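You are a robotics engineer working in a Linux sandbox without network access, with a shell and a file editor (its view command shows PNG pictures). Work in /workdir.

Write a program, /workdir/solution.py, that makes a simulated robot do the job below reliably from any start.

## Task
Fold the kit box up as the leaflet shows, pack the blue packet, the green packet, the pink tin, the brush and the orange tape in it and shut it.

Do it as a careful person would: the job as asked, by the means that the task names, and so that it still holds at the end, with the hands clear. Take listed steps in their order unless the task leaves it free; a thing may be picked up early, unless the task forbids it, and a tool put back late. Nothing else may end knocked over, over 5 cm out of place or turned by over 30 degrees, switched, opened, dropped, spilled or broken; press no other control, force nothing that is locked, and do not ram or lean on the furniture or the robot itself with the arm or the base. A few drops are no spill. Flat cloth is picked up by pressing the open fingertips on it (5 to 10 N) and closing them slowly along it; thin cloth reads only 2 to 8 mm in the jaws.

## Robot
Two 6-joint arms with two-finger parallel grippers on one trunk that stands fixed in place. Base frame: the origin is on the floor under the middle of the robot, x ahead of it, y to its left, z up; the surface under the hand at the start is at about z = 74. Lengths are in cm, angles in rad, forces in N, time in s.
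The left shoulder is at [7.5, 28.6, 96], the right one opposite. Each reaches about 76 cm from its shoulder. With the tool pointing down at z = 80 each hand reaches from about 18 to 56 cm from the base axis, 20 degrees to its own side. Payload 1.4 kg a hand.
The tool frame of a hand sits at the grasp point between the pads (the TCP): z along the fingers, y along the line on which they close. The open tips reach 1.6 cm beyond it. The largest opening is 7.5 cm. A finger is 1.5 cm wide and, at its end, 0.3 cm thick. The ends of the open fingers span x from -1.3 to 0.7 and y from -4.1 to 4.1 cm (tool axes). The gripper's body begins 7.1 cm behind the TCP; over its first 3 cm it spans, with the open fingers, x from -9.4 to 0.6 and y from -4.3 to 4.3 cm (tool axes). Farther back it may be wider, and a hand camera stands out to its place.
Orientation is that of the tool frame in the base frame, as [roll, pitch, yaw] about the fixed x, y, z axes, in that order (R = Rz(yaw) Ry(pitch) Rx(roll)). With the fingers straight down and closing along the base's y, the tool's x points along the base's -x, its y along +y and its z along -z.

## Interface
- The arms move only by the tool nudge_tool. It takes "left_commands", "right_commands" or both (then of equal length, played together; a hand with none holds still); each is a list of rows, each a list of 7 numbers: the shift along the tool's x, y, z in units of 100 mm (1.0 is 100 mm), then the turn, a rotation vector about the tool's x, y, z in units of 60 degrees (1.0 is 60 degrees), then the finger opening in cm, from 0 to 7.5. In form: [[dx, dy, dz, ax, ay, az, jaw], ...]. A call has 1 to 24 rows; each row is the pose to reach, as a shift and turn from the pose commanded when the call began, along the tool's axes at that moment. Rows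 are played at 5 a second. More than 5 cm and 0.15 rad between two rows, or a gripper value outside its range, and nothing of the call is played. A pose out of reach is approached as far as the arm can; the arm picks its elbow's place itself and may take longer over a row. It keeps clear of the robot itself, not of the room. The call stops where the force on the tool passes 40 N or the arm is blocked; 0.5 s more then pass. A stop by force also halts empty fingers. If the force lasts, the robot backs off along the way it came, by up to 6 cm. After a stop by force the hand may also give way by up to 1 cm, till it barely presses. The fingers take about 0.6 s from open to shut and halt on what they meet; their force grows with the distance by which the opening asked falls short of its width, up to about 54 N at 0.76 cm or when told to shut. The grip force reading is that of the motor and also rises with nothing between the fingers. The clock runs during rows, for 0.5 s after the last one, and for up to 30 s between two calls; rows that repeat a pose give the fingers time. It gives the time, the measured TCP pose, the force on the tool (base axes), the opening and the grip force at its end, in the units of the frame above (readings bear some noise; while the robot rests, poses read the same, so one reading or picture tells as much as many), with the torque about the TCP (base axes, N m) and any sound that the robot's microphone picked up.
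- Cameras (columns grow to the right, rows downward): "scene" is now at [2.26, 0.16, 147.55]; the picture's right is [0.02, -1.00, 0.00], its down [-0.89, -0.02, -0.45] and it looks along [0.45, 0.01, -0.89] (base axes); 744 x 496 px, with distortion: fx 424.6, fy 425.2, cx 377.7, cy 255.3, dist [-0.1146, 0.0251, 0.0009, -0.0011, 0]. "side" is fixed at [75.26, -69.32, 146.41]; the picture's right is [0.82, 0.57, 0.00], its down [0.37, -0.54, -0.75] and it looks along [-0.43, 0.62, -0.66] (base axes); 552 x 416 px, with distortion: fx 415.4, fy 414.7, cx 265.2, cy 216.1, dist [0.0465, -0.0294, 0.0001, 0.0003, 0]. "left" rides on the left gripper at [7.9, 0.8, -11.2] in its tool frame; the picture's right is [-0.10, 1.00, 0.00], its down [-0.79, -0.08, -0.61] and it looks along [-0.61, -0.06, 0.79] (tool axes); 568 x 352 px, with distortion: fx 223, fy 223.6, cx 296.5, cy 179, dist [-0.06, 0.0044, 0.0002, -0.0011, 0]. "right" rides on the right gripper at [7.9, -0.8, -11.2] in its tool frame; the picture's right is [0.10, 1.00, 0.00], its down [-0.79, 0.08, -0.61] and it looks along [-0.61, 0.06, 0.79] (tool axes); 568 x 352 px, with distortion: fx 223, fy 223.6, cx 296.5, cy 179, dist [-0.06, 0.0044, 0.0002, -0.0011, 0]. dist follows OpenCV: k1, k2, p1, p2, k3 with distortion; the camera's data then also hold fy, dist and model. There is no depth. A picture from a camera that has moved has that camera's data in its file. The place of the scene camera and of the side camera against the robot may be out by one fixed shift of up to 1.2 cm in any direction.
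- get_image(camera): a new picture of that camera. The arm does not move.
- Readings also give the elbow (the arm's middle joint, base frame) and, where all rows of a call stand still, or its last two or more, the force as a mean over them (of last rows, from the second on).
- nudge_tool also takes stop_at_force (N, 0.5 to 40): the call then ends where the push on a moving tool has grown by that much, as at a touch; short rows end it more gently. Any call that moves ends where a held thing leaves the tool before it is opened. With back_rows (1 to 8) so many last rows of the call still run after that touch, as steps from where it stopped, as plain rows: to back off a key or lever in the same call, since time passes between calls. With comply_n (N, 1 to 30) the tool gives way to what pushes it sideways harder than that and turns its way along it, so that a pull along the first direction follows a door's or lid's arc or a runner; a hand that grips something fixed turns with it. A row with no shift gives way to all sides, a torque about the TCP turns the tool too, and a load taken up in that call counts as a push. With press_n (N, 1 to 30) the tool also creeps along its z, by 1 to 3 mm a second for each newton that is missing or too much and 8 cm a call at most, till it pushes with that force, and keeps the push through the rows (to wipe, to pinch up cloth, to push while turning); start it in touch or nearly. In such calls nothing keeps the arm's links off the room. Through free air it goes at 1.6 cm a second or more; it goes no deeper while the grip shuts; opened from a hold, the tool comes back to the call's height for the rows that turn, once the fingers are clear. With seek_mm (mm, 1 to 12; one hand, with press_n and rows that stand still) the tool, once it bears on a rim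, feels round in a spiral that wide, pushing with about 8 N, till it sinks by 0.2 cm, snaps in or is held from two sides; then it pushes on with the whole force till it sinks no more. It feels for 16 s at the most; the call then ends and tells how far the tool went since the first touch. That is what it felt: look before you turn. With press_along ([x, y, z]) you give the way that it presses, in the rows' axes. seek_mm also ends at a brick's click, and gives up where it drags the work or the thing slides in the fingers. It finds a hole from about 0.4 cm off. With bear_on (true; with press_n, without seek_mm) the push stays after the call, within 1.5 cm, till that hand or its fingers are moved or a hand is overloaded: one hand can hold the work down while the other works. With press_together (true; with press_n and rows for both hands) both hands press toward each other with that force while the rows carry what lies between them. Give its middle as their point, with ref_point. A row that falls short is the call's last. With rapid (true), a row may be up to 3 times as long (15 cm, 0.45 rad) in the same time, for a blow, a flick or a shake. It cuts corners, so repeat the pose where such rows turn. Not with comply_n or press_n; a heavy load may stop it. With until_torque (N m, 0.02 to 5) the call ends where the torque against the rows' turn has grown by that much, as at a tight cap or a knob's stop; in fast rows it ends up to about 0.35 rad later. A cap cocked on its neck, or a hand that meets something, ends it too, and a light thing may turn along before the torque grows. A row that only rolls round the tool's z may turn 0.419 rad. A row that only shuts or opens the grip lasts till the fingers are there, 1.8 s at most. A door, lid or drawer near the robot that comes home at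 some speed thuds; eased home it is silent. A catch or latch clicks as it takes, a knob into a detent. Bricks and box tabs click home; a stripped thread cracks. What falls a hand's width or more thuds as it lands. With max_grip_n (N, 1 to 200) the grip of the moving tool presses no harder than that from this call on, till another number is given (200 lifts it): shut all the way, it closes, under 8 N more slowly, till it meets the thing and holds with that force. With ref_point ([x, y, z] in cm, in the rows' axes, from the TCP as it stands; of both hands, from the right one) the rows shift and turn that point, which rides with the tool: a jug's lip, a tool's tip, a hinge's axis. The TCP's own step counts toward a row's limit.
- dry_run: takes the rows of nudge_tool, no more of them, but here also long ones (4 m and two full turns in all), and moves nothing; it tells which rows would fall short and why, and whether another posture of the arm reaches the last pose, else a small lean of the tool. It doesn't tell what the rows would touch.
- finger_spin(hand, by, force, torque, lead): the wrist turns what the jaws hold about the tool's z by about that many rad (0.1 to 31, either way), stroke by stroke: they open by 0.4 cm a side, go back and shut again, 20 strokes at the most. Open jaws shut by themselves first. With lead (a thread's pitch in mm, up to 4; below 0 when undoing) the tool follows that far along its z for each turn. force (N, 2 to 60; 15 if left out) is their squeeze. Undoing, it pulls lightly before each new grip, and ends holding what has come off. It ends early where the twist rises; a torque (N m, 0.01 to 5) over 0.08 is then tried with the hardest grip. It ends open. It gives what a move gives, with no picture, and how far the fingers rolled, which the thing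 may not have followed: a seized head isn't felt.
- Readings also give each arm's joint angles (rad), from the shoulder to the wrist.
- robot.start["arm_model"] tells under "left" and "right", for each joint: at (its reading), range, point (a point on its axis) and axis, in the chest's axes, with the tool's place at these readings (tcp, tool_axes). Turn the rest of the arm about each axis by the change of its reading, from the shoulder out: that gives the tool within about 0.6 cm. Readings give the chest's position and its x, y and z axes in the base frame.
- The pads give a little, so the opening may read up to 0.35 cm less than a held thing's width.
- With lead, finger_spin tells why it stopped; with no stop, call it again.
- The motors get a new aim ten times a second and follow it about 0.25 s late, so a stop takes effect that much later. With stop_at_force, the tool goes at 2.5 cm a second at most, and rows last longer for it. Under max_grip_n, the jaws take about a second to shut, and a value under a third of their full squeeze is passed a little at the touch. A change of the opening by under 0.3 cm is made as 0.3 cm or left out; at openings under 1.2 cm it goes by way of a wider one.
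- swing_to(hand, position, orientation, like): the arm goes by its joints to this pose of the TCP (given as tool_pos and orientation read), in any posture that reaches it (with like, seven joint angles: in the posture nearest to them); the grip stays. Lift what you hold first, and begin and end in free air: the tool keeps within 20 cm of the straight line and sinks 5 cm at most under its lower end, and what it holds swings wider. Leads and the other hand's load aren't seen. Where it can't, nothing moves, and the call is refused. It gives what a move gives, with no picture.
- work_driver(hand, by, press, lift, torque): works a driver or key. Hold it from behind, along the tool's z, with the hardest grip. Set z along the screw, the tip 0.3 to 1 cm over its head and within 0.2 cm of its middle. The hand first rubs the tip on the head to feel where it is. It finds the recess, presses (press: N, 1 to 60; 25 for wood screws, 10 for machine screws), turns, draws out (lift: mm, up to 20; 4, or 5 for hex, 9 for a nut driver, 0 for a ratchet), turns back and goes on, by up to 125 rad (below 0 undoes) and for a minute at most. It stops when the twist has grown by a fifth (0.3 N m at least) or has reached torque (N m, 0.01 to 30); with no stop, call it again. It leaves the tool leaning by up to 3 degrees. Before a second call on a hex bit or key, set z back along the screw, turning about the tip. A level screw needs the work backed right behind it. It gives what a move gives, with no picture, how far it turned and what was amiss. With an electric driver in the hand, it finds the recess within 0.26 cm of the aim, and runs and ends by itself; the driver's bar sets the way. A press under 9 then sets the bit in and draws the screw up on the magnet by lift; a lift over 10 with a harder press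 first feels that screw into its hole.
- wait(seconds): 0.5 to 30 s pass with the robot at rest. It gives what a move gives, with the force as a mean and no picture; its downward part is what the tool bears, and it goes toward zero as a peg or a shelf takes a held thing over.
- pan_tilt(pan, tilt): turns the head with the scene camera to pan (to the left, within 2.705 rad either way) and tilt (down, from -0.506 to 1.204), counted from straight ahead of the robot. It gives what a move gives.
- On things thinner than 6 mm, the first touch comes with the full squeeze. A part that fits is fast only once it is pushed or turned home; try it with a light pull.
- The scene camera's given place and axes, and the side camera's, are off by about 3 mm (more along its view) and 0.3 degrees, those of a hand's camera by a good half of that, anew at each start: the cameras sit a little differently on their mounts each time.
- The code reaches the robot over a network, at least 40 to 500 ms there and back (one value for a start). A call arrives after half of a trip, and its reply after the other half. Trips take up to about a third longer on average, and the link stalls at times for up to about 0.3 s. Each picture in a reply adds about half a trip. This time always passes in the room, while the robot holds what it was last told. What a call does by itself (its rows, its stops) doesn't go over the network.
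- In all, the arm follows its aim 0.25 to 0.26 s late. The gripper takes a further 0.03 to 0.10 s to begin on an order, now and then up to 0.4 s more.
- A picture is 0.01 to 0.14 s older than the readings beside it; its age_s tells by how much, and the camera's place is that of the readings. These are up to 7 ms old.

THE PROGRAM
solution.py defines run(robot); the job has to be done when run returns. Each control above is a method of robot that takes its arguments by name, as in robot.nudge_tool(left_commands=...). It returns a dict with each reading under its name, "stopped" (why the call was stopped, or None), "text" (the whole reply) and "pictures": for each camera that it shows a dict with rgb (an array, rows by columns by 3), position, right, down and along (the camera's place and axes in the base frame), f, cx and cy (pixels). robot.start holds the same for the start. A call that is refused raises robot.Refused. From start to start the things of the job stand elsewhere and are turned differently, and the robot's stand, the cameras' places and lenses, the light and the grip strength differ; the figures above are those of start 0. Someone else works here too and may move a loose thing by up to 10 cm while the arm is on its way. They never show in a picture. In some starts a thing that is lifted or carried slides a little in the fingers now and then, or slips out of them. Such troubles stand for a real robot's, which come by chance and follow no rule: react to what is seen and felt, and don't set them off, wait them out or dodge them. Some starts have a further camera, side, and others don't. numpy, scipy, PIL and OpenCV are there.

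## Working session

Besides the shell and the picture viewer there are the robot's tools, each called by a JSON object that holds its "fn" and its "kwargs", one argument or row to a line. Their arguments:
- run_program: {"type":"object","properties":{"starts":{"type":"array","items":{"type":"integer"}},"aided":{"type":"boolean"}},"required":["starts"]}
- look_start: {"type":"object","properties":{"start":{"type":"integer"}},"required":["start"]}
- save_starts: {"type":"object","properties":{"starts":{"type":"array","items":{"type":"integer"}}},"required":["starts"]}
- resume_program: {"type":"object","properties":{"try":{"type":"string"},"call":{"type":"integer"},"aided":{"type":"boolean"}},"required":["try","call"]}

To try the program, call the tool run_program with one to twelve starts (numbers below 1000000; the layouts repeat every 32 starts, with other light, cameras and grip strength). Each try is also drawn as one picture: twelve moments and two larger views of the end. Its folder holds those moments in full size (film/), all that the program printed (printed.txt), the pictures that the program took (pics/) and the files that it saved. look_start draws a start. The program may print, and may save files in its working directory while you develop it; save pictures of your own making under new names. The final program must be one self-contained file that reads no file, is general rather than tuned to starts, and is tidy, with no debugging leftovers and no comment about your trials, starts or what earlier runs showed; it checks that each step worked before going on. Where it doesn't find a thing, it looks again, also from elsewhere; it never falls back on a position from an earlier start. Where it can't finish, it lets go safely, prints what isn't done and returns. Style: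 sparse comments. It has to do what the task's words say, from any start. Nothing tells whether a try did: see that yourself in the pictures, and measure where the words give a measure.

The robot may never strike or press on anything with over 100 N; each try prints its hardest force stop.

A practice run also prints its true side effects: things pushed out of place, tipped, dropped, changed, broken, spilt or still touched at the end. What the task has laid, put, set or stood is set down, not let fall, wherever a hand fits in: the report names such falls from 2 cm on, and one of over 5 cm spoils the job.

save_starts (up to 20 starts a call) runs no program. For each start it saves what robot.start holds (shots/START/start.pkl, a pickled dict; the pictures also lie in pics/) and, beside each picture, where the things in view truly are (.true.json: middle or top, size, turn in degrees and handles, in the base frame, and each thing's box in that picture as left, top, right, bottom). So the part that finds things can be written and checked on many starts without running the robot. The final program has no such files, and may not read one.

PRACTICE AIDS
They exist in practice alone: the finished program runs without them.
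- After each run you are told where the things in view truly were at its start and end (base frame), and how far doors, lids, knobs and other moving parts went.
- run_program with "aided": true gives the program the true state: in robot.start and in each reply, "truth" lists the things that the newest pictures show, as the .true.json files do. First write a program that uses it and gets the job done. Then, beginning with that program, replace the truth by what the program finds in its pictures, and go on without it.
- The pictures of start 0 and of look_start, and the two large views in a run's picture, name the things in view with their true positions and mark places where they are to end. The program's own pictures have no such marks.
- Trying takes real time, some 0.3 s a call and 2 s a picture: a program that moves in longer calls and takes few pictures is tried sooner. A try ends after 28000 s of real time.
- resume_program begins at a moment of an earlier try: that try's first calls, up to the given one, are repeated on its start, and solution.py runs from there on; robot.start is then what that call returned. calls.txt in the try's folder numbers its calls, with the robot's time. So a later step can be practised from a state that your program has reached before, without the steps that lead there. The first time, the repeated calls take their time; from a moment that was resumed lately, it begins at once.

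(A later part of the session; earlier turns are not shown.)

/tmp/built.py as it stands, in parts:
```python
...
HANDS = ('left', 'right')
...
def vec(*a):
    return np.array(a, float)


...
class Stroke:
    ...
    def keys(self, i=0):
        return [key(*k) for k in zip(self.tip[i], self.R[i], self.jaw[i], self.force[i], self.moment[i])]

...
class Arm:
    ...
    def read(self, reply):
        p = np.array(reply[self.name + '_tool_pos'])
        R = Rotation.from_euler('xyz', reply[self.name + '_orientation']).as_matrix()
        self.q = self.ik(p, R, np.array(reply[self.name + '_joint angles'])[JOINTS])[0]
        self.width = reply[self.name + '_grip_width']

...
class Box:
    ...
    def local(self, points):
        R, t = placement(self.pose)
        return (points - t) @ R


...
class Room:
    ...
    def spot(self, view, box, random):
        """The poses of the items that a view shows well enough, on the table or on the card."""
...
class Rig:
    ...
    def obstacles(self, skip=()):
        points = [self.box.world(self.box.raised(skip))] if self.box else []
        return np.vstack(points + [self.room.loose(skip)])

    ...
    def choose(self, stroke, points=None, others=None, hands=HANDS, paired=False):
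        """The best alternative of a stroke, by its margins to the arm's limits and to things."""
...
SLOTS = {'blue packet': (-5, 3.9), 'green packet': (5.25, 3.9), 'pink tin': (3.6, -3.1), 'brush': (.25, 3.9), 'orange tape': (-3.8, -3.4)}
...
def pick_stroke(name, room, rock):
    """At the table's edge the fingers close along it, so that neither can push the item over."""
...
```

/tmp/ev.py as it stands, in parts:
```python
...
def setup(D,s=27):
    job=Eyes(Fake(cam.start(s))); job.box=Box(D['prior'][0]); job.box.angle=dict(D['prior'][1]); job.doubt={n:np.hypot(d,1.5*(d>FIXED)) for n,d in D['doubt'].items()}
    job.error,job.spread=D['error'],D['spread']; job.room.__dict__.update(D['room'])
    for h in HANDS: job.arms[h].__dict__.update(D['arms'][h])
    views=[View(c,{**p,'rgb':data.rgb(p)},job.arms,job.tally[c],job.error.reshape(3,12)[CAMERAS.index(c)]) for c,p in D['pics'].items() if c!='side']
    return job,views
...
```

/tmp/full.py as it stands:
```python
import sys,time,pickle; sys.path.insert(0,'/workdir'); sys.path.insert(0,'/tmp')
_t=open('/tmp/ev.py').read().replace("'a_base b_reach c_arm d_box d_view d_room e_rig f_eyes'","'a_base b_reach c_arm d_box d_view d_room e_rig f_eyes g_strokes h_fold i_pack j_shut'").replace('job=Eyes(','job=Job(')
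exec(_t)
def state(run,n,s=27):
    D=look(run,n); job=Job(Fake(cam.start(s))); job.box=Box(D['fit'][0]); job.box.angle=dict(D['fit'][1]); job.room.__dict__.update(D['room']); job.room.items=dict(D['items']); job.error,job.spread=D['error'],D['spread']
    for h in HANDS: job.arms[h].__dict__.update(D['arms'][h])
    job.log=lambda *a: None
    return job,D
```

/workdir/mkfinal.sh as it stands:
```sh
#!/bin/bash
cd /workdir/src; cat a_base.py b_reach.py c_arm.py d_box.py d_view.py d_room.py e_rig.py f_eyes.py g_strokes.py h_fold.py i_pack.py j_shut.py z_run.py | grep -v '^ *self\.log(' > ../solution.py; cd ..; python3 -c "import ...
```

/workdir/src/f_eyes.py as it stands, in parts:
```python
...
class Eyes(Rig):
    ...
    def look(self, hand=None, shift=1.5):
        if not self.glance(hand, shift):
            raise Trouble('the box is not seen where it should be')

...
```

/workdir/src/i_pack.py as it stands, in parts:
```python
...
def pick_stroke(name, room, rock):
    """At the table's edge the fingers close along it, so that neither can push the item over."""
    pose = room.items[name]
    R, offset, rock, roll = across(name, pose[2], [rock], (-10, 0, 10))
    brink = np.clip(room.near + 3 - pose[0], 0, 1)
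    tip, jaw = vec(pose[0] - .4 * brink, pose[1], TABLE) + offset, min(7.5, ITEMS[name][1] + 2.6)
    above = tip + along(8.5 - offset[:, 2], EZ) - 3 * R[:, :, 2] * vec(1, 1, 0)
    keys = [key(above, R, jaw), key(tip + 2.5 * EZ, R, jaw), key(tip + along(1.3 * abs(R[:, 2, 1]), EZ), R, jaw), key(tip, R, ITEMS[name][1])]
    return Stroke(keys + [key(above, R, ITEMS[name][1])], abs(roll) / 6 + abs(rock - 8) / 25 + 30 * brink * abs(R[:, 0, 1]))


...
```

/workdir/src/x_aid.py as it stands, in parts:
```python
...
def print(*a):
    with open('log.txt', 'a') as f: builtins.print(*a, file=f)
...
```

```bash
cd /workdir; sed -i "s/job.room.items=dict(D\['items'\]); job.error/job.room.items=dict(D['items']); job.room.stowed={n:vec(*SLOTS[n],0) for n in job.room.stowed}; job.error/" /tmp/full.py; cat > /tmp/h2.py <<'E'
exec(open('/tmp/full.py').read())
job,D=state('137_start95',596); name='orange tape'
for hand in HANDS:
  for rock in (-12,0,12,24,34):
    p=job.choose(pick_stroke(name,job.room,rock),job.obstacles([name]),hands=[hand]); print(hand,rock,'%.1f %.1f'%(p.score,p.margin),p.keys[3][0],p.keys[3][1][:,1],p.keys[3][1][:,2])
for n in [n for n in sorted(look('137_start98',0)) if 640<n<700]:
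    D=look('137_start98',n); job,views=setup(D); job.room.stowed={k:vec(*SLOTS[k],0) for k in job.room.stowed}
    job.box=Box(D['fit'][0]); job.box.angle=dict(D['fit'][1])
    f=job.room.spot(views[0],job.box,job.random); print(n,list(job.room.stowed),{k[:5]:job.box.local(v*vec(1,1,0))[:2].round(1) for k,v in f.items() if k=='brush'})
E
python3 /tmp/h2.py
```

```text
left -12 1.0 3.9 [29.6  37.   74.44] [0.01 1.   0.  ] [-0.21  0.   -0.98]
left 0 0.5 4.9 [29.72 37.   74.3 ] [0.01 1.   0.  ] [ 0.  0. -1.]
left 12 1.1 0.2 [29.85 37.   74.44] [0.01 1.   0.  ] [ 0.21 -0.   -0.98]
left 24 19.5 0.4 [29.88 37.21 74.96] [-0.55  0.82  0.16] [ 0.26  0.35 -0.9 ]
left 34 25.6 3.2 [29.88 37.31 75.02] [-0.76  0.63  0.14] [ 0.27  0.51 -0.82]
right -12 8829.4 -9.1 [29.78 37.15 74.86] [ 0.52 -0.84 -0.17] [ 0.09  0.25 -0.96]
right 0 598725.3 -13.3 [29.81 37.05 74.73] [0.86 0.49 0.17] [ 0.15  0.09 -0.98]
right 12 2776266.7 -14.8 [29.85 37.11 74.86] [-0.03  0.98  0.17] [ 0.21  0.17 -0.96]
right 24 118718.1 -11.7 [29.76 37.26 74.96] [-0.97 -0.18 -0.16] [ 0.07  0.43 -0.9 ]
right 34 2913.8 -8.0 [29.88 37.31 75.02] [-0.76  0.63  0.14] [ 0.27  0.51 -0.82]
642 ['green packet', 'pink tin', 'blue packet'] {'brush': array([ 6.9, 51.4])}
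646 ['green packet', 'pink tin', 'blue packet'] {'brush': array([ 7. , 51.4])}
653 ['green packet', 'pink tin', 'blue packet'] {}
658 ['brush', 'green packet', 'pink tin', 'blue packet'] {}
662 ['brush', 'green packet', 'pink tin', 'blue packet'] {}
670 ['brush', 'green packet', 'pink tin', 'blue packet'] {}
675 ['brush', 'green packet', 'blue packet', 'orange tape', 'pink tin'] {}
680 ['brush', 'green packet', 'blue packet', 'orange tape', 'pink tin'] {}
685 ['brush', 'green packet', 'blue packet', 'orange tape', 'pink tin'] {}
688 ['brush', 'green packet', 'blue packet', 'orange tape', 'pink tin'] {}
693 ['brush', 'green packet', 'blue packet', 'orange tape', 'pink tin'] {}
696 ['brush', 'green packet', 'blue packet', 'orange tape', 'pink tin'] {}
```

```bash
cd /workdir; sed -i 's/ + 30 \* brink \* abs/ + 80 * brink * abs/' src/i_pack.py; ./mkfinal.sh; cp solution.py /tmp/final_A.py
```

```text
(no output)
```

{"fn": "run_program", "kwargs": {
  "starts": [128,130,131,133,134,136,137,141,145,149,152,159],
  "aided": false
}}

```text
start 128: the program ran to its end; ended at 1504 s after 747 calls; force stops 2, the hardest at 40 N; side effects: none; picture: runs/139_start128/film.png
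truly, at the start (base frame, cm): kit box middle [44.8, -12.1, 74.1], turned 9.0 degrees; blue packet middle [28.8, -43.8, 74.9], turned 140.0 degrees; kit box inside top [44.8, -11.9, 74.3], turned 9.0 degrees; green packet middle [37.6, -42.0, 74.9], turned -88.0 degrees; pink tin middle [48.6, -38.5, 74.8], turned 44.0 degrees; brush middle [38.9, 34.0, 74.9], turned 154.0 degrees; orange tape middle [38.5, 49.4, 74.9], turned 96.0 degrees; kit box left front ear middle [34.1, -25.6, 74.1], turned to -0.0 degrees (shut 90.0, open 0.0); kit box left side middle [32.3, -14.0, 74.1], turned to 0.0 degrees (shut 90.0, open 0.0); kit box front wall middle [46.6, -23.6, 74.1], turned to -0.0 degrees (shut 90.0, open 0.0); kit box wall top middle [47.1, -26.5, 74.1], turned to -0.0 degrees (shut 90.0, open 0.0); kit box left lid wing middle [29.7, 9.1, 74.1], turned to 0.0 degrees (shut 90.0, open 0.0); kit box inner wall middle [47.5, -29.3, 74.1], turned to -0.0 degrees (shut 90.0, open 0.0); kit box left back ear middle [30.5, -2.5, 74.1], turned to 0.0 degrees (shut 90.0, open 0.0); kit box lid middle [41.3, 10.6, 74.1], turned to 0.0 degrees (shut 90.0, open 0.0); kit box back wall middle [43.0, -0.5, 74.1], turned to -0.0 degrees (shut 90.0, open 0.0)
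truly, at the end (base frame, cm): kit box middle [39.7, -6.0, 74.1], turned -1.0 degrees; blue packet middle [34.0, -2.3, 75.2], turned -91.0 degrees; kit box inside top [39.7, -5.9, 74.3], turned -1.0 degrees; green packet middle [44.3, -2.7, 75.2], turned 89.0 degrees; pink tin middle [42.7, -9.6, 75.1], turned 141.0 degrees; brush middle [39.7, -2.0, 75.2], turned 88.0 degrees; kit box left front ear middle [32.3, -14.7, 76.7], turned to 89.6 degrees (shut 90.0, open 0.0); kit box wall top middle [39.5, -14.9, 79.3], turned to 87.6 degrees (shut 90.0, open 0.0); kit box front wall middle [39.5, -15.2, 76.7], turned to 89.5 degrees (shut 90.0, open 0.0); kit box inner wall middle [39.5, -14.6, 76.8], turned to 92.9 degrees (shut 90.0, open 0.0); kit box lid flap middle [39.5, -14.1, 76.5], turned to 84.0 degrees (shut 90.0, open 0.0); kit box right front ear middle [46.7, -15.0, 76.7], turned to 89.6 degrees (shut 90.0, open 0.0); kit box left side middle [29.6, -5.8, 76.7], turned to 89.6 degrees (shut 90.0, open 0.0); kit box left lid wing middle [30.0, -5.4, 76.9], turned to 90.2 degrees (shut 90.0, open 0.0); kit box lid middle [39.7, -5.3, 78.9], turned to 94.3 degrees (shut 90.0, open 0.0); kit box left back ear middle [32.6, 3.0, 76.7], turned to 89.5 degrees (shut 90.0, open 0.0)
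truly, parts that move: kit box left front ear turns from 90 (shut) to 0 (open) degrees: -0 at the start, -40.1 to 168.3 on the way, 89.6 at the end; kit box left side turns from 90 (shut) to 0 (open) degrees: 0 at the start, 0 to 151 on the way, 89.6 at the end; kit box front wall turns from 90 (shut) to 0 (open) degrees: -0 at the start, -1.1 to 92.1 on the way, 89.5 at the end; kit box wall top turns from 90 (shut) to 0 (open) degrees: -0 at the start, -2 to 88.1 on the way, 87.6 at the end; kit box left lid wing turns from 90 (shut) to 0 (open) degrees: 0 at the start, 0 to 172 on the way, 90.2 at the end; kit box inner wall turns from 90 (shut) to 0 (open) degrees: -0 at the start, -0 to 122.5 on the way, 92.9 at the end; kit box left back ear turns from 90 (shut) to 0 (open) degrees: 0 at the start, -40 to 163 on the way, 89.5 at the end; kit box lid turns from 90 (shut) to 0 (open) degrees: 0 at the start, -1 to 94.5 on the way, 94.3 at the end
folding the side-: the right arm stopped in row 1 (right hand): the force on the tool passed its limit at 40 N (the readings are from after the stop); the commanded pose is now the measured one
folding the side-: the right arm stopped in row 1 (right hand): the force on the tool passed its limit at 40 N (the readings are from after the stop); the commanded pose is now the measured one
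lifting the inner wall: the right arm fell short
The box is folded, packed and shut.

start 130: the program ran to its end; ended at 1467 s after 693 calls; force stops 0; side effects: none; picture: runs/139_start130/film.png
truly, at the start (base frame, cm): kit box middle [47.6, -2.0, 74.1], turned -12.0 degrees; blue packet middle [62.6, -43.4, 74.9], turned -2.0 degrees; kit box inside top [47.6, -1.8, 74.3], turned -12.0 degrees; green packet middle [55.2, -33.0, 74.9], turned -62.0 degrees; pink tin middle [64.6, -27.5, 74.8], turned 5.0 degrees; brush middle [47.6, 49.9, 74.9], turned 17.0 degrees; orange tape middle [41.3, 35.8, 74.9], turned 69.0 degrees; kit box left lid wing middle [41.1, 23.2, 74.1], turned to 0.0 degrees (shut 90.0, open 0.0); kit box lid flap middle [54.7, 30.9, 74.1], turned to 0.0 degrees (shut 90.0, open 0.0); kit box lid middle [52.4, 20.4, 74.1], turned to 0.0 degrees (shut 90.0, open 0.0); kit box inner wall middle [43.9, -19.0, 74.1], turned to -0.0 degrees (shut 90.0, open 0.0); kit box left back ear middle [37.6, 12.1, 74.1], turned to 0.0 degrees (shut 90.0, open 0.0); kit box wall top middle [44.5, -16.3, 74.1], turned to -0.0 degrees (shut 90.0, open 0.0); kit box left front ear middle [32.7, -10.8, 74.1], turned to -0.0 degrees (shut 90.0, open 0.0)
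truly, at the end (base frame, cm): kit box middle [42.9, -3.1, 74.1], turned 4.0 degrees; blue packet middle [36.8, 0.3, 75.2], turned 95.0 degrees; kit box inside top [42.9, -3.0, 74.3], turned 4.0 degrees; green packet middle [47.3, 0.9, 75.2], turned 95.0 degrees; pink tin middle [46.0, -6.0, 75.1], turned 103.0 degrees; brush middle [42.4, 0.1, 75.2], turned -87.0 degrees; orange tape middle [38.8, -6.8, 75.2], turned -19.0 degrees; kit box left front ear middle [36.3, -12.4, 76.7], turned to 89.6 degrees (shut 90.0, open 0.0); kit box wall top middle [43.5, -12.0, 79.3], turned to 86.7 degrees (shut 90.0, open 0.0); kit box front wall middle [43.6, -12.3, 76.7], turned to 89.5 degrees (shut 90.0, open 0.0); kit box inner wall middle [43.5, -11.6, 76.8], turned to 92.6 degrees (shut 90.0, open 0.0); kit box lid flap middle [43.5, -11.1, 76.6], turned to 85.5 degrees (shut 90.0, open 0.0); kit box left back ear middle [35.0, 5.2, 76.7], turned to 89.5 degrees (shut 90.0, open 0.0)
truly, parts that move: kit box left lid wing turns from 90 (shut) to 0 (open) degrees: 0 at the start, 0 to 172 on the way, 89.8 at the end; kit box lid flap turns from 90 (shut) to 0 (open) degrees: 0 at the start, 0 to 122.3 on the way, 85.5 at the end; kit box lid turns from 90 (shut) to 0 (open) degrees: 0 at the start, -0.2 to 94.5 on the way, 94.1 at the end; kit box inner wall turns from 90 (shut) to 0 (open) degrees: -0 at the start, -0.2 to 122.4 on the way, 92.6 at the end; kit box left back ear turns from 90 (shut) to 0 (open) degrees: 0 at the start, -47 to 167.1 on the way, 89.5 at the end; kit box wall top turns from 90 (shut) to 0 (open) degrees: -0 at the start, -1.8 to 88 on the way, 86.7 at the end; kit box left front ear turns from 90 (shut) to 0 (open) degrees: -0 at the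 start, -47.1 to 167.9 on the way, 89.6 at the end; kit box front wall turns from 90 (shut) to 0 (open) degrees: -0 at the start, -1.1 to 91.2 on the way, 89.5 at the end
packing the brush: missed the brush
The box is folded, packed and shut.

start 131: the program ran to its end; ended at 1356 s after 693 calls; force stops 0; side effects: none; picture: runs/139_start131/film.png
truly, at the start (base frame, cm): kit box middle [44.7, 6.4, 74.1], turned 29.0 degrees; blue packet middle [58.7, -17.8, 74.9], turned 159.0 degrees; kit box inside top [44.7, 6.5, 74.3], turned 29.0 degrees; green packet middle [40.0, -28.0, 74.9], turned 11.0 degrees; pink tin middle [49.2, -23.2, 74.8], turned -157.0 degrees; brush middle [38.1, 48.6, 74.9], turned 140.0 degrees; orange tape middle [46.8, 42.7, 74.9], turned -171.0 degrees; kit box left back ear middle [28.0, 10.5, 74.1], turned to 0.0 degrees (shut 90.0, open 0.0); kit box left lid wing middle [23.3, 21.1, 74.1], turned to 0.0 degrees (shut 90.0, open 0.0); kit box back wall middle [39.1, 16.6, 74.1], turned to -0.0 degrees (shut 90.0, open 0.0); kit box lid middle [33.7, 26.5, 74.1], turned to 0.0 degrees (shut 90.0, open 0.0); kit box left side middle [33.6, 0.2, 74.1], turned to 0.0 degrees (shut 90.0, open 0.0); kit box lid flap middle [28.5, 35.9, 74.1], turned to 0.0 degrees (shut 90.0, open 0.0); kit box right back ear middle [50.2, 22.7, 74.1], turned to 0.0 degrees (shut 90.0, open 0.0); kit box right lid wing middle [43.8, 32.4, 74.1], turned to 0.0 degrees (shut 90.0, open 0.0); kit box right side middle [55.9, 12.5, 74.1], turned to 0.0 degrees (shut 90.0, open 0.0)
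truly, at the end (base frame, cm): kit box middle [41.9, -3.6, 74.1], turned 14.0 degrees; blue packet middle [35.4, -1.3, 75.2], turned -76.0 degrees; kit box inside top [41.8, -3.4, 74.3], turned 14.0 degrees; green packet middle [45.3, 1.3, 75.2], turned -76.0 degrees; pink tin middle [45.2, -5.7, 75.1], turned -63.0 degrees; brush middle [40.7, 0.2, 75.2], turned 105.0 degrees; orange tape middle [38.3, -7.8, 75.2], turned 106.0 degrees; kit box left front ear middle [36.9, -13.9, 76.7], turned to 89.6 degrees (shut 90.0, open 0.0); kit box wall top middle [44.0, -12.2, 79.3], turned to 87.1 degrees (shut 90.0, open 0.0); kit box front wall middle [44.1, -12.5, 76.7], turned to 89.5 degrees (shut 90.0, open 0.0); kit box inner wall middle [43.9, -11.8, 76.8], turned to 92.3 degrees (shut 90.0, open 0.0); kit box left side middle [32.0, -6.0, 76.7], turned to 89.6 degrees (shut 90.0, open 0.0); kit box lid flap middle [43.8, -11.4, 76.6], turned to 85.5 degrees (shut 90.0, open 0.0); kit box left lid wing middle [32.3, -5.4, 77.0], turned to 89.2 degrees (shut 90.0, open 0.0)
truly, parts that move: kit box left back ear turns from 90 (shut) to 0 (open) degrees: 0 at the start, -45.6 to 168.5 on the way, 89.7 at the end; kit box left lid wing turns from 90 (shut) to 0 (open) degrees: 0 at the start, 0 to 172 on the way, 89.2 at the end; kit box back wall turns from 90 (shut) to 0 (open) degrees: -0 at the start, -2.1 to 90.5 on the way, 87.7 at the end; kit box lid turns from 90 (shut) to 0 (open) degrees: 0 at the start, -0.2 to 94.5 on the way, 94 at the end; kit box left side turns from 90 (shut) to 0 (open) degrees: 0 at the start, 0 to 152.7 on the way, 89.6 at the end; kit box lid flap turns from 90 (shut) to 0 (open) degrees: 0 at the start, 0 to 122.7 on the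 way, 85.5 at the end; kit box right back ear turns from 90 (shut) to 0 (open) degrees: 0 at the start, -37.8 to 162.8 on the way, 89.7 at the end; kit box right lid wing turns from 90 (shut) to 0 (open) degrees: 0 at the start, 0 to 172 on the way, 92.5 at the end
The box is folded, packed and shut.

start 133: the program ran to its end; ended at 1685 s after 836 calls; force stops 0; side effects: none; picture: runs/139_start133/film.png
truly, at the start (base frame, cm): kit box middle [44.1, 7.2, 74.1], turned -14.0 degrees; blue packet middle [37.6, -19.5, 74.9], turned -119.0 degrees; kit box inside top [44.1, 7.4, 74.3], turned -14.0 degrees; green packet middle [41.9, -31.0, 74.9], turned -155.0 degrees; pink tin middle [65.2, -8.7, 74.8], turned -3.0 degrees; brush middle [66.2, 45.7, 74.9], turned -129.0 degrees; orange tape middle [53.4, 49.8, 74.9], turned 22.0 degrees; kit box left lid wing middle [38.3, 32.6, 74.1], turned to 0.0 degrees (shut 90.0, open 0.0); clamp bar middle [60.0, -64.0, 74.5], turned 0.0 degrees; kit box lid flap middle [52.1, 39.9, 74.1], turned to 0.0 degrees (shut 90.0, open 0.0); kit box left back ear middle [34.5, 21.6, 74.1], turned to 0.0 degrees (shut 90.0, open 0.0); purple swatch middle [51.0, -81.0, 74.4], turned -90.0 degrees; kit box inner wall middle [39.9, -9.8, 74.1], turned to -0.0 degrees (shut 90.0, open 0.0); kit box lid middle [49.6, 29.4, 74.1], turned to 0.0 degrees (shut 90.0, open 0.0)
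truly, at the end (base frame, cm): kit box middle [38.3, -2.4, 74.1], turned 1.0 degrees; blue packet middle [32.5, 0.5, 75.2], turned -88.0 degrees; green packet middle [42.5, 1.4, 75.2], turned -88.0 degrees; pink tin middle [41.4, -5.8, 75.1], turned 73.0 degrees; brush middle [37.9, 1.1, 75.2], turned 90.0 degrees; orange tape middle [33.9, -6.1, 75.2], turned -101.0 degrees; kit box left front ear middle [31.1, -11.3, 76.7], turned to 89.6 degrees (shut 90.0, open 0.0); kit box wall top middle [38.4, -11.2, 79.3], turned to 86.1 degrees (shut 90.0, open 0.0); kit box front wall middle [38.4, -11.6, 76.7], turned to 89.5 degrees (shut 90.0, open 0.0); kit box inner wall middle [38.4, -10.9, 76.8], turned to 93.1 degrees (shut 90.0, open 0.0); kit box lid flap middle [38.4, -10.4, 77.1], turned to 87.2 degrees (shut 90.0, open 0.0); kit box right front ear middle [45.6, -11.1, 76.7], turned to 89.6 degrees (shut 90.0, open 0.0); kit box left side middle [28.1, -2.5, 76.7], turned to 89.6 degrees (shut 90.0, open 0.0); kit box left lid wing middle [28.5, -2.1, 77.2], turned to 89.4 degrees (shut 90.0, open 0.0); kit box left back ear middle [30.8, 6.4, 76.7], turned to 89.4 degrees (shut 90.0, open 0.0); kit box lid middle [38.3, -1.7, 79.2], turned to 92.5 degrees (shut 90.0, open 0.0)
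truly, parts that move: kit box left lid wing turns from 90 (shut) to 0 (open) degrees: 0 at the start, 0 to 172 on the way, 89.4 at the end; kit box lid flap turns from 90 (shut) to 0 (open) degrees: 0 at the start, 0 to 129.7 on the way, 87.2 at the end; kit box left back ear turns from 90 (shut) to 0 (open) degrees: 0 at the start, -61.6 to 168 on the way, 89.4 at the end; kit box inner wall turns from 90 (shut) to 0 (open) degrees: -0 at the start, -0 to 122.8 on the way, 93.1 at the end; kit box lid turns from 90 (shut) to 0 (open) degrees: 0 at the start, -1.6 to 94.5 on the way, 92.5 at the end; kit box left side turns from 90 (shut) to 0 (open) degrees: 0 at the start, 0 to 158.1 on the way, 89.6 at the end; kit box back wall turns from 90 (shut) to 0 (open) degrees: -0 at the start, -2 to 90.5 on the way, 87.7 at the end; kit box wall top turns from 90 (shut) to 0 (open) degrees: -0 at the start, -2.1 to 87.4 on the way, 86.1 at the end
folding the side+: the left arm stopped in row 13 (left hand): the arm was blocked (hand on something outside); the commanded pose is now the measured one
folding the side+: the left arm stopped in row 13 (left hand): the arm was blocked (hand on something outside); the commanded pose is now the measured one
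rolling the front wall over: the panel is not between the fingers
rolling the front wall over: the right arm fell short
packing the pink tin: the pink tin is not under the hand
packing the brush: the brush is not under the hand
The box is folded, packed and shut.

start 134: the program ran to its end; ended at 1408 s after 710 calls; force stops 0; side effects: none; picture: runs/139_start134/film.png
truly, at the start (base frame, cm): kit box middle [44.1, -13.2, 74.1], turned 11.0 degrees; blue packet middle [47.0, -42.8, 74.9], turned 25.0 degrees; kit box inside top [44.1, -13.0, 74.3], turned 11.0 degrees; green packet middle [54.1, -53.3, 74.9], turned 97.0 degrees; pink tin middle [66.6, -28.3, 74.8], turned -65.0 degrees; brush middle [40.7, 30.8, 74.9], turned 32.0 degrees; orange tape middle [44.0, 40.1, 74.9], turned -26.0 degrees; kit box left front ear middle [33.8, -27.1, 74.1], turned to -0.0 degrees (shut 90.0, open 0.0); kit box left side middle [31.6, -15.5, 74.1], turned to 0.0 degrees (shut 90.0, open 0.0); kit box front wall middle [46.3, -24.7, 74.1], turned to -0.0 degrees (shut 90.0, open 0.0); kit box wall top middle [46.8, -27.5, 74.1], turned to -0.0 degrees (shut 90.0, open 0.0); kit box inner wall middle [47.4, -30.3, 74.1], turned to -0.0 degrees (shut 90.0, open 0.0); kit box left back ear middle [29.5, -4.0, 74.1], turned to 0.0 degrees (shut 90.0, open 0.0); kit box lid flap middle [37.9, 19.9, 74.1], turned to 0.0 degrees (shut 90.0, open 0.0); kit box back wall middle [42.0, -1.6, 74.1], turned to -0.0 degrees (shut 90.0, open 0.0); kit box right front ear middle [58.8, -22.4, 74.1], turned to -0.0 degrees (shut 90.0, open 0.0)
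truly, at the end (base frame, cm): kit box middle [45.6, -6.1, 74.1], turned 13.0 degrees; blue packet middle [39.3, -3.6, 75.2], turned 104.0 degrees; kit box inside top [45.5, -6.0, 74.3], turned 13.0 degrees; green packet middle [49.2, -0.9, 75.2], turned -77.0 degrees; pink tin middle [49.3, -8.8, 75.1], turned 42.0 degrees; brush middle [44.4, -2.7, 75.2], turned -79.0 degrees; orange tape middle [42.2, -10.3, 75.2], turned 152.0 degrees; kit box left front ear middle [40.5, -16.4, 76.7], turned to 89.6 degrees (shut 90.0, open 0.0); kit box wall top middle [47.5, -14.8, 79.3], turned to 89.5 degrees (shut 90.0, open 0.0); kit box left side middle [35.7, -8.4, 76.7], turned to 89.5 degrees (shut 90.0, open 0.0); kit box left lid wing middle [36.0, -7.9, 77.0], turned to 89.6 degrees (shut 90.0, open 0.0); kit box front wall middle [47.6, -15.1, 76.7], turned to 89.5 degrees (shut 90.0, open 0.0); kit box inner wall middle [47.5, -14.5, 76.7], turned to 91.0 degrees (shut 90.0, open 0.0); kit box lid flap middle [47.4, -14.0, 76.7], turned to 84.3 degrees (shut 90.0, open 0.0)
truly, parts that move: kit box left front ear turns from 90 (shut) to 0 (open) degrees: -0 at the start, -43.3 to 167.9 on the way, 89.6 at the end; kit box left side turns from 90 (shut) to 0 (open) degrees: 0 at the start, 0 to 152 on the way, 89.5 at the end; kit box front wall turns from 90 (shut) to 0 (open) degrees: -0 at the start, -0.8 to 91.6 on the way, 89.5 at the end; kit box wall top turns from 90 (shut) to 0 (open) degrees: -0 at the start, -1.9 to 89.5 on the way, 89.5 at the end; kit box inner wall turns from 90 (shut) to 0 (open) degrees: -0 at the start, -0.3 to 122.7 on the way, 91 at the end; kit box left back ear turns from 90 (shut) to 0 (open) degrees: 0 at the start, -43.2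 to 167.7 on the way, 89.7 at the end; kit box lid flap turns from 90 (shut) to 0 (open) degrees: 0 at the start, 0 to 119.4 on the way, 84.3 at the end; kit box back wall turns from 90 (shut) to 0 (open) degrees: -0 at the start, -2.3 to 90.5 on the way, 87.7 at the end
The box is folded, packed and shut.

start 136: the program ran to its end; ended at 1584 s after 664 calls; force stops 1, the hardest at 40 N; side effects: none; picture: runs/139_start136/film.png
truly, at the start (base frame, cm): kit box middle [44.3, -9.2, 74.1], turned 20.0 degrees; blue packet middle [31.4, -37.7, 74.9], turned -107.0 degrees; kit box inside top [44.2, -9.0, 74.3], turned 20.0 degrees; green packet middle [59.4, -39.3, 74.9], turned 100.0 degrees; pink tin middle [49.1, -48.6, 74.8], turned -84.0 degrees; brush middle [54.1, 38.2, 74.9], turned -88.0 degrees; orange tape middle [54.1, 52.1, 74.9], turned 40.0 degrees; kit box left side middle [32.4, -13.6, 74.1], turned to 0.0 degrees (shut 90.0, open 0.0); kit box left front ear middle [36.5, -24.6, 74.1], turned to -0.0 degrees (shut 90.0, open 0.0); kit box front wall middle [48.4, -20.2, 74.1], turned to -0.0 degrees (shut 90.0, open 0.0); kit box wall top middle [49.4, -22.9, 74.1], turned to -0.0 degrees (shut 90.0, open 0.0); kit box left back ear middle [28.3, -2.6, 74.1], turned to 0.0 degrees (shut 90.0, open 0.0); kit box inner wall middle [50.4, -25.5, 74.1], turned to -0.0 degrees (shut 90.0, open 0.0); kit box back wall middle [40.2, 1.8, 74.1], turned to -0.0 degrees (shut 90.0, open 0.0); kit box right side middle [56.2, -4.7, 74.1], turned to 0.0 degrees (shut 90.0, open 0.0); kit box right front ear middle [60.3, -15.8, 74.1], turned to -0.0 degrees (shut 90.0, open 0.0)
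truly, at the end (base frame, cm): kit box middle [41.8, -1.3, 74.1], turned 3.0 degrees; blue packet middle [36.0, 1.4, 75.2], turned -87.0 degrees; kit box inside top [41.8, -1.2, 74.3], turned 3.0 degrees; green packet middle [46.4, 3.0, 75.2], turned -90.0 degrees; pink tin middle [44.9, -4.3, 75.1], turned 32.0 degrees; brush middle [41.1, 2.3, 75.2], turned 93.0 degrees; orange tape middle [37.4, -5.1, 75.2], turned -152.0 degrees; kit box left front ear middle [35.0, -10.5, 76.7], turned to 89.6 degrees (shut 90.0, open 0.0); kit box wall top middle [42.2, -10.2, 79.3], turned to 86.1 degrees (shut 90.0, open 0.0); kit box front wall middle [42.2, -10.5, 76.7], turned to 89.5 degrees (shut 90.0, open 0.0); kit box inner wall middle [42.2, -9.8, 76.8], turned to 93.1 degrees (shut 90.0, open 0.0); kit box left back ear middle [34.0, 7.2, 76.7], turned to 89.5 degrees (shut 90.0, open 0.0); kit box lid flap middle [42.2, -9.3, 76.7], turned to 86.0 degrees (shut 90.0, open 0.0)
truly, parts that move: kit box left side turns from 90 (shut) to 0 (open) degrees: 0 at the start, 0 to 153.6 on the way, 89.6 at the end; kit box left front ear turns from 90 (shut) to 0 (open) degrees: -0 at the start, -48.6 to 167.9 on the way, 89.6 at the end; kit box front wall turns from 90 (shut) to 0 (open) degrees: -0 at the start, -0.5 to 91.7 on the way, 89.5 at the end; kit box wall top turns from 90 (shut) to 0 (open) degrees: -0 at the start, -2.3 to 87.5 on the way, 86.1 at the end; kit box left back ear turns from 90 (shut) to 0 (open) degrees: 0 at the start, -48.5 to 161.2 on the way, 89.5 at the end; kit box inner wall turns from 90 (shut) to 0 (open) degrees: -0 at the start, -0 to 122.1 on the way, 93.1 at the end; kit box back wall turns from 90 (shut) to 0 (open) degrees: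 -0 at the start, -3.1 to 90.5 on the way, 87.7 at the end; kit box right side turns from 90 (shut) to 0 (open) degrees: 0 at the start, 0 to 150.5 on the way, 89.6 at the end
folding the side-: the right arm stopped in row 1 (right hand): the force on the tool passed its limit at 40 N (the readings are from after the stop); the commanded pose is now the measured one
packing the blue packet: missed the blue packet
The box is folded, packed and shut.

start 137: the program ran to its end; ended at 2858 s after 1568 calls; force stops 0; side effects: wj kit scent was dropped, not set down; pink tin was let fall 7 cm into its place; picture: runs/139_start137/film.png
truly, at the start (base frame, cm): kit box middle [45.4, 5.5, 74.1], turned 38.0 degrees; blue packet middle [32.1, -30.2, 74.9], turned 56.0 degrees; kit box inside top [45.3, 5.7, 74.3], turned 38.0 degrees; green packet middle [46.7, -33.5, 74.9], turned -21.0 degrees; pink tin middle [57.4, -23.6, 74.8], turned 35.0 degrees; brush middle [63.5, 46.6, 74.9], turned 135.0 degrees; orange tape middle [35.7, 57.0, 74.9], turned 71.0 degrees; kit box left side middle [35.3, -2.3, 74.1], turned to 0.0 degrees (shut 90.0, open 0.0); kit box left front ear middle [42.5, -11.5, 74.1], turned to 0.0 degrees (shut 90.0, open 0.0); kit box left back ear middle [28.2, 7.0, 74.2], turned to 0.0 degrees (shut 90.0, open 0.0); kit box lid flap middle [24.7, 32.1, 74.1], turned to 0.0 degrees (shut 90.0, open 0.0); kit box front wall middle [52.6, -3.7, 74.1], turned to 0.0 degrees (shut 90.0, open 0.0); kit box wall top middle [54.3, -6.0, 74.1], turned to 0.0 degrees (shut 90.0, open 0.0); kit box inner wall middle [56.1, -8.3, 74.1], turned to 0.0 degrees (shut 90.0, open 0.0); kit box right lid wing middle [40.4,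 31.1, 74.1], turned to 0.0 degrees (shut 90.0, open 0.0); kit box back wall middle [38.2, 14.8, 74.1], turned to -0.0 degrees (shut 90.0, open 0.0)
truly, at the end (base frame, cm): kit box middle [42.6, -0.6, 74.1], turned -1.0 degrees; blue packet middle [36.9, 2.7, 75.2], turned 89.0 degrees; kit box inside top [42.6, -0.4, 74.3], turned -1.0 degrees; green packet middle [46.9, 3.5, 75.2], turned 89.0 degrees; pink tin middle [53.2, -12.3, 74.8], turned -8.0 degrees; brush middle [42.2, 3.4, 75.2], turned 89.0 degrees; orange tape middle [37.6, -4.0, 75.2], turned -114.0 degrees; kit box left lid wing middle [33.4, 22.9, 76.1], turned to 92.2 degrees (shut 90.0, open 0.0); kit box lid flap middle [43.2, 32.1, 76.0], turned to 59.4 degrees (shut 90.0, open 0.0); kit box lid middle [43.0, 22.3, 74.2], turned to -0.0 degrees (shut 90.0, open 0.0); kit box left front ear middle [35.1, -9.3, 76.8], turned to 89.6 degrees (shut 90.0, open 0.0); kit box wall top middle [42.4, -9.4, 79.3], turned to 85.2 degrees (shut 90.0, open 0.0); kit box front wall middle [42.4, -9.8, 76.7], turned to 89.5 degrees (shut 90.0, open 0.0); kit box left back ear middle [35.4, 8.5, 76.7], turned to 87.8 degrees (shut 90.0, open 0.0); kit box inner wall middle [42.4, -9.0, 76.8], turned to 93.9 degrees (shut 90.0, open 0.0); kit box right lid wing middle [52.6, 22.5, 76.1], turned to 93.6 degrees (shut 90.0, open 0.0)
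truly, parts that move: kit box left side turns from 90 (shut) to 0 (open) degrees: 0 at the start, 0 to 152.1 on the way, 89 at the end; kit box left front ear turns from 90 (shut) to 0 (open) degrees: 0 at the start, -43.7 to 166.9 on the way, 89.6 at the end; kit box left back ear turns from 90 (shut) to 0 (open) degrees: 0 at the start, -43.7 to 168.1 on the way, 87.8 at the end; kit box lid flap turns from 90 (shut) to 0 (open) degrees: 0 at the start, 0 to 117.6 on the way, 59.4 at the end; kit box front wall turns from 90 (shut) to 0 (open) degrees: 0 at the start, -1 to 91.3 on the way, 89.5 at the end; kit box wall top turns from 90 (shut) to 0 (open) degrees: 0 at the start, -2.2 to 87.8 on the way, 85.2 at the end; kit box inner wall turns from 90 (shut) to 0 (open) degrees: 0 at the start, -0.8 to 123 on the way, 93.9 at the end; kit box right lid wing turns from 90 (shut) to 0 (open) degrees: 0 at the start, 0 to 172 on the way, 93.6 at the end
packing the pink tin: the right arm stopped in row 8 (right hand): the held thing left the tool; the commanded pose is now the measured one
packing the pink tin: the pink tin is not found
packing the pink tin: the pink tin is not found
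packing the pink tin: the pink tin is not found
packing the pink tin: the pink tin is not found
packing the pink tin: the pink tin is not found
packing the pink tin: the pink tin is not found
packing the pink tin: the pink tin is not found
packing: packing the pink tin is not done
packing the pink tin: the pink tin is not found
packing the pink tin: the pink tin is not found
packing the pink tin: the pink tin is not found
packing the pink tin: the pink tin is not found
packing the pink tin: the pink tin is not found
packing the pink tin: the pink tin is not found
packing the pink tin: the pink tin is not found
packing the pink tin: the pink tin is not found
packing: packing the pink tin is not done
packing the pink tin: the pink tin is not found
packing the pink tin: the pink tin is not found
packing the pink tin: the pink tin is not found
packing the pink tin: the pink tin is not found
packing the pink tin: the pink tin is not found
packing the pink tin: the pink tin is not found
packing the pink tin: the pink tin is not found
packing the pink tin: the pink tin is not found
packing: packing the pink tin is not done
Stopped: not in the box: the pink tin. Not done: packing; shutting the lid.

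start 141: the program ran to its end; ended at 1381 s after 675 calls; force stops 0; side effects: none; picture: runs/139_start141/film.png
truly, at the start (base frame, cm): kit box middle [39.8, -2.5, 74.1], turned -17.0 degrees; blue packet middle [61.4, -26.0, 74.9], turned 58.0 degrees; kit box inside top [39.8, -2.3, 74.3], turned -17.0 degrees; green packet middle [34.3, -40.6, 74.9], turned -105.0 degrees; pink tin middle [43.5, -30.0, 74.8], turned 167.0 degrees; brush middle [37.7, 46.2, 74.9], turned 52.0 degrees; orange tape middle [55.7, 41.0, 74.9], turned 147.0 degrees; kit box left back ear middle [31.1, 12.4, 74.1], turned to 0.0 degrees (shut 90.0, open 0.0); kit box left lid wing middle [35.5, 23.2, 74.1], turned to 0.0 degrees (shut 90.0, open 0.0); kit box back wall middle [43.2, 8.7, 74.1], turned to -0.0 degrees (shut 90.0, open 0.0); kit box lid middle [46.6, 19.4, 74.1], turned to 0.0 degrees (shut 90.0, open 0.0); kit box left side middle [27.6, 1.3, 74.1], turned to 0.0 degrees (shut 90.0, open 0.0); kit box lid flap middle [49.8, 29.7, 74.1], turned to 0.0 degrees (shut 90.0, open 0.0); kit box right lid wing middle [57.8, 16.2, 74.1], turned to 0.0 degrees (shut 90.0, open 0.0); kit box right back ear middle [55.4, 4.9, 74.1], turned to 0.0 degrees (shut 90.0, open 0.0); kit box right side middle [51.9, -6.3, 74.1], turned to 0.0 degrees (shut 90.0, open 0.0)
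truly, at the end (base frame, cm): kit box middle [40.4, -3.3, 74.1], turned 9.0 degrees; blue packet middle [34.4, -0.2, 75.2], turned 99.0 degrees; kit box inside top [40.4, -3.1, 74.3], turned 9.0 degrees; green packet middle [44.8, 1.7, 75.2], turned 100.0 degrees; pink tin middle [44.1, -6.2, 75.1], turned -96.0 degrees; brush middle [39.5, 0.3, 75.2], turned -83.0 degrees; orange tape middle [37.0, -6.3, 76.0], turned 75.0 degrees; kit box left front ear middle [34.6, -13.1, 76.7], turned to 89.6 degrees (shut 90.0, open 0.0); kit box wall top middle [41.7, -12.0, 79.2], turned to 92.7 degrees (shut 90.0, open 0.0); kit box front wall middle [41.8, -12.3, 76.7], turned to 89.4 degrees (shut 90.0, open 0.0); kit box inner wall middle [41.7, -11.6, 76.7], turned to 86.5 degrees (shut 90.0, open 0.0); kit box lid flap middle [41.6, -11.2, 76.9], turned to 86.5 degrees (shut 90.0, open 0.0); kit box left side middle [30.4, -4.8, 76.7], turned to 89.7 degrees (shut 90.0, open 0.0); kit box left back ear middle [31.9, 4.4, 76.7], turned to 89.4 degrees (shut 90.0, open 0.0); kit box left lid wing middle [30.8, -4.3, 77.1], turned to 90.1 degrees (shut 90.0, open 0.0); kit box back wall middle [39.1, 5.9, 76.7], turned to 87.6 degrees (shut 90.0, open 0.0)
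truly, parts that move: kit box left back ear turns from 90 (shut) to 0 (open) degrees: 0 at the start, -21.4 to 167.9 on the way, 89.4 at the end; kit box left lid wing turns from 90 (shut) to 0 (open) degrees: 0 at the start, 0 to 172 on the way, 90.1 at the end; kit box back wall turns from 90 (shut) to 0 (open) degrees: -0 at the start, -2.3 to 90.5 on the way, 87.6 at the end; kit box lid turns from 90 (shut) to 0 (open) degrees: 0 at the start, -0.2 to 94.5 on the way, 93.2 at the end; kit box left side turns from 90 (shut) to 0 (open) degrees: 0 at the start, 0 to 146.9 on the way, 89.7 at the end; kit box lid flap turns from 90 (shut) to 0 (open) degrees: 0 at the start, 0 to 126.4 on the way, 86.5 at the end; kit box right lid wing turns from 90 (shut) to 0 (open) degrees: 0 at the start, 0 to 172 on the way, 92.2 at the end; kit box right back ear turns from 90 (shut) to 0 (open) degrees: 0 at the start, -32.9 to 155.3 on the way, 89.8 at the end
The box is folded, packed and shut.

start 145: the program ran to its end; ended at 1325 s after 641 calls; force stops 0; side effects: none; picture: runs/139_start145/film.png
truly, at the start (base frame, cm): kit box middle [41.0, 7.5, 74.1], turned 22.0 degrees; blue packet middle [28.0, -30.4, 74.9], turned 32.0 degrees; kit box inside top [41.0, 7.7, 74.3], turned 22.0 degrees; green packet middle [37.3, -18.5, 74.9], turned -154.0 degrees; pink tin middle [41.5, -31.1, 74.8], turned -142.0 degrees; brush middle [24.2, 55.7, 74.9], turned -95.0 degrees; orange tape middle [47.5, 43.1, 74.9], turned -149.0 degrees; kit box back wall middle [36.6, 18.4, 74.1], turned to -0.0 degrees (shut 90.0, open 0.0); kit box lid middle [32.3, 28.7, 74.1], turned to 0.0 degrees (shut 90.0, open 0.0); kit box left back ear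 middle [24.8, 13.5, 74.1], turned to 0.0 degrees (shut 90.0, open 0.0); kit box left lid wing middle [21.3, 24.5, 74.1], turned to 0.0 degrees (shut 90.0, open 0.0); kit box right lid wing middle [43.0, 33.5, 74.1], turned to 0.0 degrees (shut 90.0, open 0.0); kit box right back ear middle [48.3, 23.2, 74.1], turned to 0.0 degrees (shut 90.0, open 0.0); kit box left front ear middle [33.8, -8.2, 74.1], turned to -0.0 degrees (shut 90.0, open 0.0); kit box lid flap middle [28.2, 38.6, 74.1], turned to 0.0 degrees (shut 90.0, open 0.0); kit box left side middle [29.3, 2.7, 74.1], turned to 0.0 degrees (shut 90.0, open 0.0)
truly, at the end (base frame, cm): kit box middle [41.6, -1.7, 74.1], turned 0.0 degrees; blue packet middle [35.7, 1.8, 75.2], turned 90.0 degrees; kit box inside top [41.6, -1.6, 74.3], turned 0.0 degrees; green packet middle [46.2, 1.8, 75.2], turned -90.0 degrees; pink tin middle [44.6, -4.8, 75.1], turned -45.0 degrees; brush middle [41.1, 1.9, 75.2], turned 90.0 degrees; orange tape middle [37.0, -5.2, 75.2], turned 115.0 degrees; kit box left front ear middle [34.3, -10.5, 76.7], turned to 89.6 degrees (shut 90.0, open 0.0); kit box wall top middle [41.5, -10.6, 79.3], turned to 86.6 degrees (shut 90.0, open 0.0); kit box front wall middle [41.5, -10.9, 76.7], turned to 89.5 degrees (shut 90.0, open 0.0); kit box inner wall middle [41.5, -10.2, 76.8], turned to 93.3 degrees (shut 90.0, open 0.0); kit box lid flap middle [41.5, -9.8, 76.6], turned to 84.9 degrees (shut 90.0, open 0.0); kit box left back ear middle [34.3, 7.2, 76.7], turned to 89.5 degrees (shut 90.0, open 0.0)
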